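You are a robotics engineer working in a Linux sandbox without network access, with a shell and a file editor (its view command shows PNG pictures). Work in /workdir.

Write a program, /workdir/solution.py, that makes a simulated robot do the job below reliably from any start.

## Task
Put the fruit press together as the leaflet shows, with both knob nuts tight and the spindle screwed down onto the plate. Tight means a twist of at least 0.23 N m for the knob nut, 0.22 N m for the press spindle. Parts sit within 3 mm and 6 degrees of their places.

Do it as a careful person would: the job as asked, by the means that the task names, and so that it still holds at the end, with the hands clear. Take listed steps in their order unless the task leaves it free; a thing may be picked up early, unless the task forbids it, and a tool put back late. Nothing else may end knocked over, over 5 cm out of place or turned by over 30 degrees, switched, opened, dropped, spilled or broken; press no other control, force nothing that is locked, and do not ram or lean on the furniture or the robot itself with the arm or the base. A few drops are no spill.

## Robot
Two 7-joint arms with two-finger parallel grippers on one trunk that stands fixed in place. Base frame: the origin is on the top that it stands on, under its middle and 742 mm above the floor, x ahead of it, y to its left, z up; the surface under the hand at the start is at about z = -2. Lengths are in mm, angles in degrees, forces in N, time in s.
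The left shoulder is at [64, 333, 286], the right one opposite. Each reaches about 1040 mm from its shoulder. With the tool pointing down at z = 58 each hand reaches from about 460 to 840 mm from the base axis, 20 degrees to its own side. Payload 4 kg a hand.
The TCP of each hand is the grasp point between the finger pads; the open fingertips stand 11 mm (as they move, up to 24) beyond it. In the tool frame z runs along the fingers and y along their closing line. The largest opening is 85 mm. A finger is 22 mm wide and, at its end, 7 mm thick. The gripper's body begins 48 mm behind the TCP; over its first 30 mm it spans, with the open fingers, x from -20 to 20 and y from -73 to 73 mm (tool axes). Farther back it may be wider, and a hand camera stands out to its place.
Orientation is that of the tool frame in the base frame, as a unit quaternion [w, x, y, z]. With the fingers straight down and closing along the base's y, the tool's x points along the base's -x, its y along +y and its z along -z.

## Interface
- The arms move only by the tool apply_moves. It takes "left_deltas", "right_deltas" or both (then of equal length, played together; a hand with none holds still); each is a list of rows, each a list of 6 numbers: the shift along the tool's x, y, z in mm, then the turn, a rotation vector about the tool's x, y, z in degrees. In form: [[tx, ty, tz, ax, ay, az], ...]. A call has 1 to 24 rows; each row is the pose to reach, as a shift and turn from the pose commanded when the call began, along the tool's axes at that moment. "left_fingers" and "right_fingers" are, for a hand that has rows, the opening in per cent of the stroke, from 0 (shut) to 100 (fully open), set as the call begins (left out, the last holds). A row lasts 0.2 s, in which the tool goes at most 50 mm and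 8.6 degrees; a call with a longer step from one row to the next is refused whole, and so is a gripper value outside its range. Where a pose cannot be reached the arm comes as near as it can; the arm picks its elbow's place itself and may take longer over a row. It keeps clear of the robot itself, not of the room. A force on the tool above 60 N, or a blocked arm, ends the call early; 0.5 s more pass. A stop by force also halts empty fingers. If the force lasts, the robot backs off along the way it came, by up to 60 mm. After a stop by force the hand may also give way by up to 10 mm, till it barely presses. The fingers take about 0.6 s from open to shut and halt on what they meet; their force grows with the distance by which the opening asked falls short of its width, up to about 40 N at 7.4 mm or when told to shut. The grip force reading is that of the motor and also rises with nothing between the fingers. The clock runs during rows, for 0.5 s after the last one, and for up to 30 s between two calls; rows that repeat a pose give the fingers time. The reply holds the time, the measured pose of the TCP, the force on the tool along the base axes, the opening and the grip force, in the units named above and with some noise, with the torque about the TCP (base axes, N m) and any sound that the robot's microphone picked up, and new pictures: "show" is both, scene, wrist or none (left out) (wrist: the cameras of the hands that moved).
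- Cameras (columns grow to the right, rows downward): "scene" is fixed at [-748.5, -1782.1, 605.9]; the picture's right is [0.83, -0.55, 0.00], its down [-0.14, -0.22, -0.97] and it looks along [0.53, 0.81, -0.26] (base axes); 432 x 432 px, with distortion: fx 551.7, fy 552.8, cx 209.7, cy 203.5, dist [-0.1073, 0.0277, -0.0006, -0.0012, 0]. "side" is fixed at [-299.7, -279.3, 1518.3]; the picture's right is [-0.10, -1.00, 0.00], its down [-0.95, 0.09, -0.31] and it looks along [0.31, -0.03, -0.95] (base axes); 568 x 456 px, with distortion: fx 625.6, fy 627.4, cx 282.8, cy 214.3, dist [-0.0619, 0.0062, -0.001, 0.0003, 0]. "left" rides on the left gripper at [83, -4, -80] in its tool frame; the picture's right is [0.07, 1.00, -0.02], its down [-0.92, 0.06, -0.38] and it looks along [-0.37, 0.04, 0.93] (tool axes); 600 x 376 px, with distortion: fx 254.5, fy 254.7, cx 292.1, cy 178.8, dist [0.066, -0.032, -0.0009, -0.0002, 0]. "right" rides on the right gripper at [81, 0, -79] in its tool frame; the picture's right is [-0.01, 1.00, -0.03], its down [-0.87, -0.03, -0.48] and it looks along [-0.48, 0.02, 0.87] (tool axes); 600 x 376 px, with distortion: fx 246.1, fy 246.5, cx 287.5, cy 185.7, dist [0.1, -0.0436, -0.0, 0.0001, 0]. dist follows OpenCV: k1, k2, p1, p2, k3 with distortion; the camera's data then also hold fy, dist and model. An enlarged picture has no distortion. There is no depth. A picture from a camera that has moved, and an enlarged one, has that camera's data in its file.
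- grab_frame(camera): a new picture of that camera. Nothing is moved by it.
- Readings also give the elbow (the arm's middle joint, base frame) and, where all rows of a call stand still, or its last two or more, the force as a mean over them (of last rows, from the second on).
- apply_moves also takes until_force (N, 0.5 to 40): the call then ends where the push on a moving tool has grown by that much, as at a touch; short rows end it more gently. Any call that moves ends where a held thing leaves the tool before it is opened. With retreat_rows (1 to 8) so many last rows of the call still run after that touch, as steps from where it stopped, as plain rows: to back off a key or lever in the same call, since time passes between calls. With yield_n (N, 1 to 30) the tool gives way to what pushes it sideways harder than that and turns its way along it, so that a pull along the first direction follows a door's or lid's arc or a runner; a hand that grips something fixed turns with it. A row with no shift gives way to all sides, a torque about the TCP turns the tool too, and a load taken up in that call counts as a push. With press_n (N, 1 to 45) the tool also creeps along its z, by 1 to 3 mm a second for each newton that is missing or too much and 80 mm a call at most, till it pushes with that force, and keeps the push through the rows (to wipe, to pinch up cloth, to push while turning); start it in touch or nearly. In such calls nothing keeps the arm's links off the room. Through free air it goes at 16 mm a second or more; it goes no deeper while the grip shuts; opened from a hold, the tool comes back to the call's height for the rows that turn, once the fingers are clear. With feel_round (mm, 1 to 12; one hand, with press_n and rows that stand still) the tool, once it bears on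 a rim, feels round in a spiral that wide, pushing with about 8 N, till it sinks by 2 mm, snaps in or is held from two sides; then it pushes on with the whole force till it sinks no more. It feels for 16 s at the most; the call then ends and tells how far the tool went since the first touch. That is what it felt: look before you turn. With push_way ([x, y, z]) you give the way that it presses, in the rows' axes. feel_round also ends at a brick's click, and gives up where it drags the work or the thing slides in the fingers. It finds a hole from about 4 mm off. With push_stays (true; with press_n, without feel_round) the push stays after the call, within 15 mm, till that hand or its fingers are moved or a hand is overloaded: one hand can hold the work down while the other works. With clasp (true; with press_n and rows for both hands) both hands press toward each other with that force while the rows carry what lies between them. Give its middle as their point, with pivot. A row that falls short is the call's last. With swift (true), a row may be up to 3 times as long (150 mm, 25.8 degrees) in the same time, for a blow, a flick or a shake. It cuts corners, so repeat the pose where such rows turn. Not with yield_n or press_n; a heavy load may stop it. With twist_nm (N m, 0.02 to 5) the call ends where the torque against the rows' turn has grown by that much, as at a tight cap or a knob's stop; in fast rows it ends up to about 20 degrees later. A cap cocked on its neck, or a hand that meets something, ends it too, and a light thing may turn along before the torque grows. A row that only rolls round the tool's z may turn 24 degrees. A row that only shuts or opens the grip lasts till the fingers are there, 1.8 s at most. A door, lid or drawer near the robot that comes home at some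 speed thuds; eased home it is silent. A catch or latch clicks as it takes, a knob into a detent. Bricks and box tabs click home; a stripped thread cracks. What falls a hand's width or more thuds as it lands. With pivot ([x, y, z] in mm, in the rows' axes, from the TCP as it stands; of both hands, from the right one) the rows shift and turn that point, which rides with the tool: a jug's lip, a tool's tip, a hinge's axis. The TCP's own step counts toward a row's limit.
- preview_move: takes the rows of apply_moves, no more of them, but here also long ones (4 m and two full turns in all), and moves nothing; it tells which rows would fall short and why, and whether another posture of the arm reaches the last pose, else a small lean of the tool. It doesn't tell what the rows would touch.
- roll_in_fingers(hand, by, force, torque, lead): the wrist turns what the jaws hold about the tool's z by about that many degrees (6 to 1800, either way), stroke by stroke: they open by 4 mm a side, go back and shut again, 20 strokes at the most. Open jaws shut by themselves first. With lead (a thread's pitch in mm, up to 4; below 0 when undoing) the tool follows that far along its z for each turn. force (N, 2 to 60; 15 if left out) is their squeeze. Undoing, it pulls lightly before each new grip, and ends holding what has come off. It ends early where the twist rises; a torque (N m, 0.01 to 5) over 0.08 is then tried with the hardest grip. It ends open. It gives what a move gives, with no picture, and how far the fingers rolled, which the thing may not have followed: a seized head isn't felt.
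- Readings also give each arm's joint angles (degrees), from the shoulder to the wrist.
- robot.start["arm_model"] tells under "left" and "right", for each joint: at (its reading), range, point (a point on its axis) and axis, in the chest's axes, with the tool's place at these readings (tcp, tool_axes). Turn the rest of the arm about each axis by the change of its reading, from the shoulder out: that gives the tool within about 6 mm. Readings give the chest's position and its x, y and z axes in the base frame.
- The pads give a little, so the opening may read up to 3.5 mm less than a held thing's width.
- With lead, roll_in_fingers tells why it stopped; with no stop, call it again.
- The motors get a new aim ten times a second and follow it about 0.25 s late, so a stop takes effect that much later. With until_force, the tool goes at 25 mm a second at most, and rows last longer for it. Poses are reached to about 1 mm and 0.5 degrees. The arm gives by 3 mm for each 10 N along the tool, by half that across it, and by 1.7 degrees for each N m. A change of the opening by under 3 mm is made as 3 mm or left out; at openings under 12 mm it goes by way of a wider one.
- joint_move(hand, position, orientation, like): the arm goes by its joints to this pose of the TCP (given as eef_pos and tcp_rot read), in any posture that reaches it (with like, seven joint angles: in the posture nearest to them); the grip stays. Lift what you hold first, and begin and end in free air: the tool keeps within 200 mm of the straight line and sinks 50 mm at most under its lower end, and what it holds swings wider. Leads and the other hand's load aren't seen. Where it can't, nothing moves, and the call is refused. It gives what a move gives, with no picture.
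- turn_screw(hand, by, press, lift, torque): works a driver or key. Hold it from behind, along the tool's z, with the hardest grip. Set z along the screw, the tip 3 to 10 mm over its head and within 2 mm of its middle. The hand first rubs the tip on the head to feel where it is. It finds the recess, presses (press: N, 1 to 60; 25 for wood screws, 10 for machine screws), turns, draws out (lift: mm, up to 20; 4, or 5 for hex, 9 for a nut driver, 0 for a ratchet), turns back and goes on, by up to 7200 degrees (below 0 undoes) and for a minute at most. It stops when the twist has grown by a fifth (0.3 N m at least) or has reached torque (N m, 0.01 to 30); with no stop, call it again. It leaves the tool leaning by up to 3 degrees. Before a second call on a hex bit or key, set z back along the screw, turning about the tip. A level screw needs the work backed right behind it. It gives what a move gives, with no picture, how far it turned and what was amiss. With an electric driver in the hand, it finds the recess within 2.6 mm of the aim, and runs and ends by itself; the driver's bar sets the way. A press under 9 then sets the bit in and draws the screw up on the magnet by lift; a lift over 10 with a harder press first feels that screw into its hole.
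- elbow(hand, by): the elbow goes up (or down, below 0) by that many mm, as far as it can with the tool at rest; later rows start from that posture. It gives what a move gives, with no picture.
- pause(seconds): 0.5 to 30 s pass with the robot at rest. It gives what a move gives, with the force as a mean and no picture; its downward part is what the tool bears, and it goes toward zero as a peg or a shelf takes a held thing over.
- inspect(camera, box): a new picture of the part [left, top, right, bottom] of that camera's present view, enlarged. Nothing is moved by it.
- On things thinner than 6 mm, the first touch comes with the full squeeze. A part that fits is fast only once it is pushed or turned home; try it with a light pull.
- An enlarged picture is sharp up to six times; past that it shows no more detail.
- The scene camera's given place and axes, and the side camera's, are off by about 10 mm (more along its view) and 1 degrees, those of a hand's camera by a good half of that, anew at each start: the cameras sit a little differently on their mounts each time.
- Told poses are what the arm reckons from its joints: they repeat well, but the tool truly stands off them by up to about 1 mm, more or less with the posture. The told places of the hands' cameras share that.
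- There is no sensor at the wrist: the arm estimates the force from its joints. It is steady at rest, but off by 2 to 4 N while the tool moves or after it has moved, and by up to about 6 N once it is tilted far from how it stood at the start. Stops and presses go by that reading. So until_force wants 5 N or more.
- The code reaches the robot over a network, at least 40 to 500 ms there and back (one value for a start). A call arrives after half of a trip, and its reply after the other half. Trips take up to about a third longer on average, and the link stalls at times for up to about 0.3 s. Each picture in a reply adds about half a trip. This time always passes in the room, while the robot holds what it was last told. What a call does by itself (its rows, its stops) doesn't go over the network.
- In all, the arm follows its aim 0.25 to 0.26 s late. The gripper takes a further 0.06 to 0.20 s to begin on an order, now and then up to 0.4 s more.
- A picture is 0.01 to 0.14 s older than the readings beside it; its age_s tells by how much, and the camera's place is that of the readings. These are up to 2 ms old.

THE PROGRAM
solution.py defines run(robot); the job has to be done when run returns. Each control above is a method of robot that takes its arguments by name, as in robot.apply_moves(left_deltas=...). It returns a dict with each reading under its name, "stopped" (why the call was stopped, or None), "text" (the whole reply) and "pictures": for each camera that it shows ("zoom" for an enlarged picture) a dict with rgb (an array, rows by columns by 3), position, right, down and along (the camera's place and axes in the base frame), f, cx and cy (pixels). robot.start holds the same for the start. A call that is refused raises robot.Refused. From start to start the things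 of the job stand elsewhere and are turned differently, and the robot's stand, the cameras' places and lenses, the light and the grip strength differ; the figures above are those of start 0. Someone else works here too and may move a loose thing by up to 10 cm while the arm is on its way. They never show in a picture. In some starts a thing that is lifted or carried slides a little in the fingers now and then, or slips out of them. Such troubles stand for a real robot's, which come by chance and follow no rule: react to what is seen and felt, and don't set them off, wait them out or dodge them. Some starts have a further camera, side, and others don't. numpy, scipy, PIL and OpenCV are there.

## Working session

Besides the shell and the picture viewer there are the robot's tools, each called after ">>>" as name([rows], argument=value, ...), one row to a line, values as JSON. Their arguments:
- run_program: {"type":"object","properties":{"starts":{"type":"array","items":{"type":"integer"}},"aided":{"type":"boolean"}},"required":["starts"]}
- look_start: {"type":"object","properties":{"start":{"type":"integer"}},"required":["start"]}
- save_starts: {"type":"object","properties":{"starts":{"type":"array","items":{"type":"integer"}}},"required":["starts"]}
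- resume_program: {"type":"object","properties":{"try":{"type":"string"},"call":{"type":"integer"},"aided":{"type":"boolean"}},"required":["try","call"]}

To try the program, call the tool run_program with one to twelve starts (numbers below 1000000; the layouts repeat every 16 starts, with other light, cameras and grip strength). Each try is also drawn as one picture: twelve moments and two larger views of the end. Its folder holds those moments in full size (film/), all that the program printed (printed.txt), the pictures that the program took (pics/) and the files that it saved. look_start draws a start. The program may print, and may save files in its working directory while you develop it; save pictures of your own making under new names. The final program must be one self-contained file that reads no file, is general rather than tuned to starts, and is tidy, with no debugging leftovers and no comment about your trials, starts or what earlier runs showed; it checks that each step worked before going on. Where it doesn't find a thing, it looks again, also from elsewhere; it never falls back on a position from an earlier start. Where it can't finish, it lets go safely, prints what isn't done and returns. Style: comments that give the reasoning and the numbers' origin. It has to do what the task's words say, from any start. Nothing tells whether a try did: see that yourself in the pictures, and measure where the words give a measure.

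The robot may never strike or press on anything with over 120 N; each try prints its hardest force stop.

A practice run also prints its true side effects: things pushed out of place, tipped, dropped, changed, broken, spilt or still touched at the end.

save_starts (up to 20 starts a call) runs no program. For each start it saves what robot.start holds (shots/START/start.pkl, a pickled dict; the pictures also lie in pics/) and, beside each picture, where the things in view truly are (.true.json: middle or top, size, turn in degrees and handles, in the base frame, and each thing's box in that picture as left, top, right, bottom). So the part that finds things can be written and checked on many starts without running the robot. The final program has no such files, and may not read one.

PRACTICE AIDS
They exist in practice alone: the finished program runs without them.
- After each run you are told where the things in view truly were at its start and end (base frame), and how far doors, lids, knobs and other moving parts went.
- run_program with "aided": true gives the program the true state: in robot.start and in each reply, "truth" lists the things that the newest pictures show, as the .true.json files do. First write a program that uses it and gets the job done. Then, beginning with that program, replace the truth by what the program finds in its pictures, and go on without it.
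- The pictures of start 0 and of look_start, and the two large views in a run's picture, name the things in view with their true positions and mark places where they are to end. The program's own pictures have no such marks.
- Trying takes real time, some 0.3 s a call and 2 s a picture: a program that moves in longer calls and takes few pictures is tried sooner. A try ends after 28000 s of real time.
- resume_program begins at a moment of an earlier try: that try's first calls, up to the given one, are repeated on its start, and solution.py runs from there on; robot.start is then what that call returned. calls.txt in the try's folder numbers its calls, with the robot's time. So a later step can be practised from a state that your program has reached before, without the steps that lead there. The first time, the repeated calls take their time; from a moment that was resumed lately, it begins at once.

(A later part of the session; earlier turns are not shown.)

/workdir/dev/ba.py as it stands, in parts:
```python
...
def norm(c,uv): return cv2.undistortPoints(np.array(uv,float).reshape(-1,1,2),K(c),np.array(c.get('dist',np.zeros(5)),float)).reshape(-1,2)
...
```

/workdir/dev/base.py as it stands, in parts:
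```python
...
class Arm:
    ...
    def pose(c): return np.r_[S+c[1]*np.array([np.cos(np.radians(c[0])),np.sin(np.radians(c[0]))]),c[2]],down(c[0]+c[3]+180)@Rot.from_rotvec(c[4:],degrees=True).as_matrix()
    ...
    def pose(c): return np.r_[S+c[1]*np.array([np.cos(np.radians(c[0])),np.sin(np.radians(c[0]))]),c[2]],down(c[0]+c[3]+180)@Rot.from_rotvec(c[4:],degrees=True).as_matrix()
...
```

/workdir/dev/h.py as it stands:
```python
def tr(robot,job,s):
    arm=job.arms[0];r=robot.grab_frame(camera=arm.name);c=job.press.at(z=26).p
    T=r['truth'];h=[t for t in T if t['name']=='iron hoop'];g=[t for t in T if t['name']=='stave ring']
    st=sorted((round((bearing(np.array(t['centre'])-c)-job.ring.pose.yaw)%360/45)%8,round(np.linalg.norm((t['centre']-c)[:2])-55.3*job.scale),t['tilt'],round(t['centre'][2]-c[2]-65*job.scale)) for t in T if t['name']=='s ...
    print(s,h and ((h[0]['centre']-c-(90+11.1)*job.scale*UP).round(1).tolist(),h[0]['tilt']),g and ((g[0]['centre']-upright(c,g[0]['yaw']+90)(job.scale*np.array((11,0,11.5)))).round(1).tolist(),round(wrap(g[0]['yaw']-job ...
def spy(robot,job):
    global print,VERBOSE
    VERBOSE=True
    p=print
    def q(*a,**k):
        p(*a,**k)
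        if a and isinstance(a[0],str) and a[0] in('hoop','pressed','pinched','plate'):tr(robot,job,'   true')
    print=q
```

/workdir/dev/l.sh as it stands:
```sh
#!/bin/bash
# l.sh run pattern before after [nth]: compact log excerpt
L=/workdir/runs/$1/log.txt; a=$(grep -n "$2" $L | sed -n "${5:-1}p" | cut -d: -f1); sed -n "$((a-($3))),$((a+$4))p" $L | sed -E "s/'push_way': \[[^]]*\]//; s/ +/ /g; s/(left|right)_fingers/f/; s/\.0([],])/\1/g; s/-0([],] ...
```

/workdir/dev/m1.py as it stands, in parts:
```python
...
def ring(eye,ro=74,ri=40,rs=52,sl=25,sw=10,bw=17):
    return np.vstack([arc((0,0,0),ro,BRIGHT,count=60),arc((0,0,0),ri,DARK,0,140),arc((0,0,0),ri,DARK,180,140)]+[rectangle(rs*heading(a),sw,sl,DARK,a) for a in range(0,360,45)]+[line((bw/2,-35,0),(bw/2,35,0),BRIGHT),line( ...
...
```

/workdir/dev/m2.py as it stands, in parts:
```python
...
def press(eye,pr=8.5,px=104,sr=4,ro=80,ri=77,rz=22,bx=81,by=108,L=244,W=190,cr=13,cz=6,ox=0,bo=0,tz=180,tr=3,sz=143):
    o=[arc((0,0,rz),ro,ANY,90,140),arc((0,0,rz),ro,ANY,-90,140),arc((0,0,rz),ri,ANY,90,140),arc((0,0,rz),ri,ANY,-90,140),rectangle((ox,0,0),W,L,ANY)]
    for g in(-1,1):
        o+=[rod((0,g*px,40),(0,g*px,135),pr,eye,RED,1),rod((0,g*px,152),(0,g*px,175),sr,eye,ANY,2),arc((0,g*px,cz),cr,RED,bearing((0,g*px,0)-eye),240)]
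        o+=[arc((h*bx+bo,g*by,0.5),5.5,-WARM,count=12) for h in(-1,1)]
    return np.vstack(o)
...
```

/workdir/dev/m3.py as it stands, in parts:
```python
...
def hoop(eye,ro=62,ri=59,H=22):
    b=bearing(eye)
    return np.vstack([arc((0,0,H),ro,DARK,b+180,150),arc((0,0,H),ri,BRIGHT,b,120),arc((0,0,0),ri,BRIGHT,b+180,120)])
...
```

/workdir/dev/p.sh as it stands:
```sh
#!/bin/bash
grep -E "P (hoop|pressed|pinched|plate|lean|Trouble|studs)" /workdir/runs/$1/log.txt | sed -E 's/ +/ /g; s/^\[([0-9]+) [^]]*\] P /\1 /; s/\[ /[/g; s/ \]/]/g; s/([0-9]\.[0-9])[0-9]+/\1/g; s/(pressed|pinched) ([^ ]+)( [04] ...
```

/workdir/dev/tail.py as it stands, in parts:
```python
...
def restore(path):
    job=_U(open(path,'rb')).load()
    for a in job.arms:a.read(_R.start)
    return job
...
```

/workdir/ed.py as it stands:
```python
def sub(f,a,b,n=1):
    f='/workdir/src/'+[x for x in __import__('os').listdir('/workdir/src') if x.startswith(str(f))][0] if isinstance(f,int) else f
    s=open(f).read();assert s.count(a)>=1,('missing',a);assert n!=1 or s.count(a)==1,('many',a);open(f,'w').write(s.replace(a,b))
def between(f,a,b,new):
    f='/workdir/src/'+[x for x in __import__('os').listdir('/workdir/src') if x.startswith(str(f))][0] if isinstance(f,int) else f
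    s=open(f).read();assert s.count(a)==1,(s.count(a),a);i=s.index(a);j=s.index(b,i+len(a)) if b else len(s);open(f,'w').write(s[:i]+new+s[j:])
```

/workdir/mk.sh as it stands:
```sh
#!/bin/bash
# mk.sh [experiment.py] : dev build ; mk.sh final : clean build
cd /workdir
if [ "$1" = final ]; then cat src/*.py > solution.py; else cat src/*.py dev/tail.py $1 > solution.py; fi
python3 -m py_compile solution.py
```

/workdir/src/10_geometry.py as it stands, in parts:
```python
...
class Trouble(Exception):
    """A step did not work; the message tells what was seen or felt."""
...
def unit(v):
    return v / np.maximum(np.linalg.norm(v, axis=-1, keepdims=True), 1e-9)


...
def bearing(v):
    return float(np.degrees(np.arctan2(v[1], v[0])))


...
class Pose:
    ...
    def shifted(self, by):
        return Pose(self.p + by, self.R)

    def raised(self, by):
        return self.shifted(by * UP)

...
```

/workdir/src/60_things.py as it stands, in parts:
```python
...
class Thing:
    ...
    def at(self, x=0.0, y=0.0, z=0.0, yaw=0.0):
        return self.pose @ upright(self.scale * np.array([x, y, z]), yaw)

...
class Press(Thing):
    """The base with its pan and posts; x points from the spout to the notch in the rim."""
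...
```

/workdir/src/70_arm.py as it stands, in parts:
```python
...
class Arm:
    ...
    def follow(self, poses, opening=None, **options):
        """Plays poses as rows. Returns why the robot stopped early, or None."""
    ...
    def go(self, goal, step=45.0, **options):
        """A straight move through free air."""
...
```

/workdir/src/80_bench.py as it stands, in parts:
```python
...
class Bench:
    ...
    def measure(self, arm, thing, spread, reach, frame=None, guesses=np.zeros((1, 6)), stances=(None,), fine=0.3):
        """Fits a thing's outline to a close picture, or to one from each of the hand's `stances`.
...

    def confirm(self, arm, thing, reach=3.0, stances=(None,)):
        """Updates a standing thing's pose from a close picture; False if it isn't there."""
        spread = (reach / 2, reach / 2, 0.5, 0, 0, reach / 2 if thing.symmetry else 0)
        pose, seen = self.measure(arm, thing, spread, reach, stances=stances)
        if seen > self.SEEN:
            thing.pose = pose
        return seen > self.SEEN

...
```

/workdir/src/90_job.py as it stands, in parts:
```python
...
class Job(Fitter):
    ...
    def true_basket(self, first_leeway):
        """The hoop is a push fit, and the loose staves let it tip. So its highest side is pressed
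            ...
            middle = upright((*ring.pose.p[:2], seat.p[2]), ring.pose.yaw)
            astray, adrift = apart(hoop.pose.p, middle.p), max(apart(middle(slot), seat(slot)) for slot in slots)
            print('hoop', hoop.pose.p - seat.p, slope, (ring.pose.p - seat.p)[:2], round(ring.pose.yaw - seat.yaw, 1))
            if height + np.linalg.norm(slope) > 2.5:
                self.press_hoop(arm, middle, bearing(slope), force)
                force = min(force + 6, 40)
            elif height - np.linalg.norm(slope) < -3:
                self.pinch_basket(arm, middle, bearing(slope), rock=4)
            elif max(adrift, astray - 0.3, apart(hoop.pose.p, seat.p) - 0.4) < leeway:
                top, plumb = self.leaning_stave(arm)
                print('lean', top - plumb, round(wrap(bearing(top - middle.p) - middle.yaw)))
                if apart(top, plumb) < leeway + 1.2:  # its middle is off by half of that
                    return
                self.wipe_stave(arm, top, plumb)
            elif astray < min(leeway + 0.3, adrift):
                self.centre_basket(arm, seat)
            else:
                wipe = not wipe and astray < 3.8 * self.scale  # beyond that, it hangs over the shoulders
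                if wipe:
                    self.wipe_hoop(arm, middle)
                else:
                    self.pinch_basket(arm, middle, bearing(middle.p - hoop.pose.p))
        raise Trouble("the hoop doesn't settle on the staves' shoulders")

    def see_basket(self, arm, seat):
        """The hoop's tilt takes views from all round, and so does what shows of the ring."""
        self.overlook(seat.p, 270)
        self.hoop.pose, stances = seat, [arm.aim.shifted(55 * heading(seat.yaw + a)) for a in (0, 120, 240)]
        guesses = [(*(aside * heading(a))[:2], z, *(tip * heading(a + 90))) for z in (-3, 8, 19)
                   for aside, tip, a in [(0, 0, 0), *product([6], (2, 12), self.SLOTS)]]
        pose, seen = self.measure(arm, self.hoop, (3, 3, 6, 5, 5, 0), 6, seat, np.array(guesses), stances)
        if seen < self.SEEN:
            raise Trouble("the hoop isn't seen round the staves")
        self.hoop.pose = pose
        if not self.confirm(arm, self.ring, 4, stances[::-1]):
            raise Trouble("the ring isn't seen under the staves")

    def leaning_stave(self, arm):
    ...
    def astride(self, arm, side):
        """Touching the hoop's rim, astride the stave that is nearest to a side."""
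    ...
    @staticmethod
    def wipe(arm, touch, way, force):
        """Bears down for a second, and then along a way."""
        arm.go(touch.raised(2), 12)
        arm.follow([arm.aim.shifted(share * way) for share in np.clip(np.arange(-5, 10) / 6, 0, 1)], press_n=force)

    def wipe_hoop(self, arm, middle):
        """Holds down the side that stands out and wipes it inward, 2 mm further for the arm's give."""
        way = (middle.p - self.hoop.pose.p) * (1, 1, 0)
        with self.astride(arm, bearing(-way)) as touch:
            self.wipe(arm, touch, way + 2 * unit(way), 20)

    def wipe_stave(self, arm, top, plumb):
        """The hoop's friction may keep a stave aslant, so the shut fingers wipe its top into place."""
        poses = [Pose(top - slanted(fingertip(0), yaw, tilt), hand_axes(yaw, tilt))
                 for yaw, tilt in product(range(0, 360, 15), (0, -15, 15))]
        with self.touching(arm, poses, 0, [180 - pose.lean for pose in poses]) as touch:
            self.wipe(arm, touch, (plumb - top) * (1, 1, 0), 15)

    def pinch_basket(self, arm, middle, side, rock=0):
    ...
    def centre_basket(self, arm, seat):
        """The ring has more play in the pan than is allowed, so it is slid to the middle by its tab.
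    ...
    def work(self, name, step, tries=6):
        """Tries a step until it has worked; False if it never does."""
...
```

```bash
cd /workdir && python3 - <<'E'
from ed import *
sub(80,'''    def confirm(self, arm, thing, reach=3.0, stances=(None,)):''','''    def confirm(self, arm, thing, reach=3.0):''')
sub(80,"self.measure(arm, thing, spread, reach, stances=stances)","self.measure(arm, thing, spread, reach)")
sub(90,'''        self.hoop.pose = pose
        if not self.confirm(arm, self.ring, 4, stances[::-1]):
            raise Trouble("the ring isn't seen under the staves")
''','''        self.hoop.pose, self.ring.pose = pose, self.press.at(z=Press.FLOOR)
        self.ring.pose, seen = self.measure(arm, self.ring, (2, 2, 0.3, 0, 0, 2), 5, stances=stances[::-1])
        if seen < 0.75 * self.SEEN:  # much of it lies in deep shade
            raise Trouble("the ring isn't seen under the staves")
''')
sub(90,"elif max(adrift, astray - 0.3, apart","elif max(adrift, 0.72 * astray, apart")
sub(90,'''            elif astray < min(leeway + 0.3, adrift):
                self.centre_basket(arm, seat)
''','''            elif 0.72 * astray < leeway:  # ring and hoop share what is left between them
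                self.centre_basket(arm, seat.shifted((middle.p - hoop.pose.p) * (0.3, 0.3, 0)))
''')
between(90,'''    def wipe(arm''','''    def wipe_stave''','''    def wipe(arm, touch, way, force):
        """Bears down, and then along a way. Friction holds the hand back, so the aim is moved on
        by what is still missing."""
        arm.go(touch.raised(2), 12)
        arm.follow([arm.aim] * 6, press_n=force)
        for _ in range(5):
            miss = (touch.p + way - arm.pose.p) * (1, 1, 0)
            if np.linalg.norm(miss) < 0.5:
                break
            arm.follow([arm.aim.shifted(share * miss) for share in (0.2, 0.4, 0.6, 0.8, 0.8)], press_n=force)

    def wipe_hoop(self, arm, middle):
        """Holds down the side that stands out and wipes it inward, 1 mm further for the staves' play."""
        way = (middle.p - self.hoop.pose.p) * (1, 1, 0)
        with self.astride(arm, bearing(-way)) as touch:
            self.wipe(arm, touch, way + unit(way), 15)

''')
E
cat dev/h.py > dev/x.py; cat >> dev/x.py <<'E'
def main(robot):
    job=restore('/workdir/runs/060_start25/ck_clearingthehands.pkl')
    for a in job.arms:a.aim=a.pose
    job.ring.pose=job.press.at(z=26)
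    job.work('the hoop',lambda:job.true_basket(1.0),1)
E
./mk.sh dev/x.py
```

```text
(no output)
```

>>> resume_program(try="060_start25", call=486, aided=true)

```text
start 25: the program ran to its end; ended at 1049 s after 150 calls; force stops 0; side effects: none; picture: runs/061_start25/film.png
truly, at the start (base frame, mm): stave ring middle [379.0, 36.0, 3.0], turned -91.0 degrees; stave middle [176.0, -386.0, 53.0], turned 125.0 degrees; stave middle [204.0, -426.0, 53.0], turned 125.0 degrees; stave middle [233.0, -466.0, 53.0], turned 125.0 degrees; stave middle [261.0, -506.0, 53.0], turned 125.0 degrees; stave middle [226.0, -351.0, 53.0], turned -55.0 degrees; stave middle [254.0, -391.0, 53.0], turned -55.0 degrees; stave middle [282.0, -431.0, 53.0], turned -55.0 degrees; stave middle [311.0, -471.0, 53.0], turned -55.0 degrees; iron hoop middle [329.0, -674.0, 2.0], turned -105.0 degrees; pressing plate middle [377.0, -381.0, 42.0], turned -69.0 degrees; cross beam middle [198.0, 20.0, 7.0], turned -88.0 degrees; knob nut middle [96.0, 177.0, 0.0], turned -120.0 degrees; knob nut middle [225.0, 289.0, 0.0], turned -86.0 degrees; press spindle middle [463.0, 188.0, 44.0], turned -138.0 degrees; leaflet middle [617.0, -234.0, 123.0], turned -95.0 degrees
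truly, at the end (base frame, mm): stave ring middle [373.0, -187.0, 28.0], turned -89.0 degrees; stave middle [363.0, -241.0, 79.0], turned -179.0 degrees; stave middle [416.0, -186.0, 79.0], turned -89.0 degrees; stave middle [324.0, -226.0, 79.0], turned 136.0 degrees; stave middle [401.0, -224.0, 79.0], turned -133.0 degrees; stave middle [308.0, -188.0, 79.0], turned 91.0 degrees; stave middle [399.0, -148.0, 79.0], turned -43.0 degrees; stave middle [323.0, -150.0, 79.0], turned 47.0 degrees; stave middle [361.0, -133.0, 79.0], turned 2.0 degrees; iron hoop middle [363.0, -187.0, 115.0], turned -22.0 degrees; pressing plate middle [377.0, -381.0, 42.0], turned -69.0 degrees; cross beam middle [198.0, 20.0, 7.0], turned -88.0 degrees; knob nut middle [96.0, 177.0, 0.0], turned -120.0 degrees; knob nut middle [225.0, 289.0, 0.0], turned -86.0 degrees; press spindle middle [463.0, 188.0, 44.0], turned -138.0 degrees; leaflet middle [617.0, -234.0, 123.0], turned -95.0 degrees
END ring:0.8/0 stave8:0.8/0 hoop:1.3/0 plate:200.7/0 beam:310.5/0 nut2:440.6/0 spindle:413.4/0
```

```bash
cd /workdir && dev/p.sh 061_start25 | cut -c1-130; dev/l.sh 060_start27 "Trouble with knob" 9 12 | cut -c1-140; grep -A3 "Trouble with knob nut 2" runs/060_start21/log.txt | cut -c1-100 | head -1; grep -B1 "nut slipped" runs/060_start2[17]/log.txt | grep -o "q7.*" | cut -c1-400; grep -B3 "REFUSED" runs/060_start19/log.txt | cut -c1-150
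```

```text
14 hoop [2.1 -2.5 -0.6] [-0.1 0.5] [-0.3 -0.0] -0.1; pressed -45 [-2.8 3.0 0.2]
41 hoop [-0.5 0.6 -0.4] [-0.1 0.2] [-2.0 1.3] 0.0; pinched 135 0 [-0.1 -0.2 0.6]
67 hoop [0.0 -0.0 -0.6] [0.3 0.0] [-1.9 1.6] 0.0; pressed -45 [-2.0 1.8 -0.3]
94 hoop [-0.6 2.1 -0.6] [0.3 -0.7] [-2.2 1.4] -0.2; pinched -135 0 [0.4 -0.1 0.0]
115 hoop [-1.8 1.6 -0.5] [0.3 -0.0] [-2.3 1.3] -0.4; pinched tab [0.1 -0.2 0.1]
140 hoop [0.6 0.1 -0.5] [-0.1 0.3] [-0.1 0.0] 0.8; lean [1.0 -0.2 -0.1] 89;
[549] fit 189 knob nut 0.96 54 x [-0.94 0.27 0.02 0. 0. 0. ] at [167.06 274.27 -5.59] yaw 0.0 lean 0.0 TRUE-fit [-0.1,-0.3,-0.7] tilt 0
[550] r (8,[4.8,-0.6,31.6,0,0,0]) {until_force: 12} -> [170,275.2,60.6] F [0.7,1.3,1.7] Tz 0.02 op 44.0 0.0 
[551] fit 190 knob nut 0.96 54 x [ 0.58 -0.43 -0.06 0. 0. 0. ] at [167.65 273.84 -5.65] yaw 0.0 lean 0.0 TRUE-fit [-0.6,0.2,-0.7] tilt 0
[552] r (9,[7,0.6,37.4,0,0,0]) {until_force: 12} -> [170.3,275.4,22.3] F [0.1,-0.2,2.4] Tz 0.18 op 44.0 0.1 
[553] r (4,[0,0,0,0,0,0]) {f: 0.0} -> [170.3,275.5,22.5] F [0.2,-0.2,2.5] Tz 0.18 op 29.6 39.5 
[554] r (7,[-9.6,0,-54.2,0,0,0]) -> [171,274.9,78] F [2,0.2,0.1] Tz -0.14 op 29.6 38.6 
[555] fit 191 knob nut HELD 0.95 54 x [ 0. 0.71 -0.23 0. -0.03 -0. ] at [168.11 273.91 49.62] yaw -0.0 lean 0.0 TRUE-fit [-0.1,0.1,0] tilt 0
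[556] r (6,[-25.2,0,-142.9,0,0,0]) -> [171.1,274.5,222.6] F [0.5,-0.2,1.1] Tz 0.01 op 29.6 39.3 
[557] joint r -> [311,145.6,236.9] F [0.7,-0.5,1.6] Tz -0.09 op 0.0 31.0 stopped (right hand): the held thing left the tool; the commanded p
[557] P Trouble with knob nut 1: the knob nut slipped out of the fingers
[558] r (4,[0,0,0,0,0,0]) {f: 23.5} -> [308.5,147.4,237.1] F [-0.2,0.1,1.4] Tz -0.05 op 20.0 0.1 
[559] r (13,[-12.1,-0.1,-68.9,0,0,0]) -> [308.7,147.3,307.2] F [0.2,-0.4,0.6] Tz -0.07 op 20.0 0.0 
[560] r (2,[0.5,2.8,0.2,0,0,0.3]) -> [310.8,145.8,307.1] F [-0.3,-0.3,2.2] Tz 0.0 op 20.0 0.0 
[561] joint r -> [318,83.3,254] F [0.2,0.2,0.5] Tz 0.22 op 20.0 0.1 
[562] r (2,[0,0,0,0,0,0]) {f: 100.0} -> [318,83.6,253.8] F [1.6,1.3,0.7] Tz 0.31 op 85.2 0.1 
[564] fit 192 knob nut 0.00 0 x None at [346.7 31.65 -5.61] yaw 23.5 lean 0.0 TRUE-fit [-235.7,371.3,-0.7] tilt 0
[565] fit 193 knob nut 0.21 54 x [ 3.22 0.15 -0.01 0. 0. 0. ] at [267.59 37.07 -5.62] yaw 23.5 lean 0.0 TRUE-fit [-156.6,365.9,-0.7] tilt 0
[566] joint r -> [251.9,123.7,253.2] F [0.5,0.5,0.6] Tz 0.07 op 85.2 0.0 
[567] r (2,[0,0,0,0,0,0]) {f: 100.0} -> [251.9,123.7,253.3] F [0.5,0.5,0.6] Tz 0.09 op 85.2 0.1 
[569] fit 194 knob nut 0.29 54 x [ 1.49 -1.23 -0.01 0. 0. 0. ] at [267.88 37.54 -5.61] yaw 23.5 lean 0.0 TRUE-fit [-156.9,365.5,-0.7] tilt 0
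[570] fit 195 knob nut 0.11 54 x [-1.72 3.39 -0.05 0. 0. 0. ] at [447.09 -35.51 -5.65] yaw 23.5 lean 0.0 TRUE-fit [44.9,523.5,-0.7] tilt 180
[571] joint r -> [172.8,82,253.8] F [1,-0.5,1] Tz 0.01 op 85.2 0.0 
[630 1198s] P Trouble with knob nut 2: the knob nut slipped out of the fingers
q7 -36.8 stopped (right hand): the held thing left the tool; the commanded pose is now the measured one ['heard: thud', 'stopped (right hand): the held thing left the tool; the commanded pose is now the measured one']
q7 -17.0 stopped (right hand): the held thing left the tool; the commanded pose is now the measured one ['heard: thud', 'stopped (right hand): the held thing left the tool; the commanded pose is now the measured one']
[20 46s]     apply l (6, [0.0, 0.0, 0.0, 0.0, 0.0, -70.0]) {'show': 'wrist'} -> [372.3, 330.3, 399.9] F [0.9, 0.2, 0.0] Tz -0.01 op 85.1 0.1 q3 10.9 q
[21 48s]     apply l (6, [0.0, 0.0, 0.0, 0.0, 0.0, -70.0]) {'show': 'wrist'} -> [372.0, 330.3, 399.7] F [1.1, -0.1, -0.1] Tz -0.13 op 85.1 0.0 q3 9.6 
[22 56s]     joint r   -> [371.7, -330.4, 399.9] F [-0.3, 1.7, -0.7] Tz 0.18 op 85.1 0.0 q3 -2.3 q7 140.6  
[22 56s]   REFUSED joint_move it found no way there; nothing moved
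```

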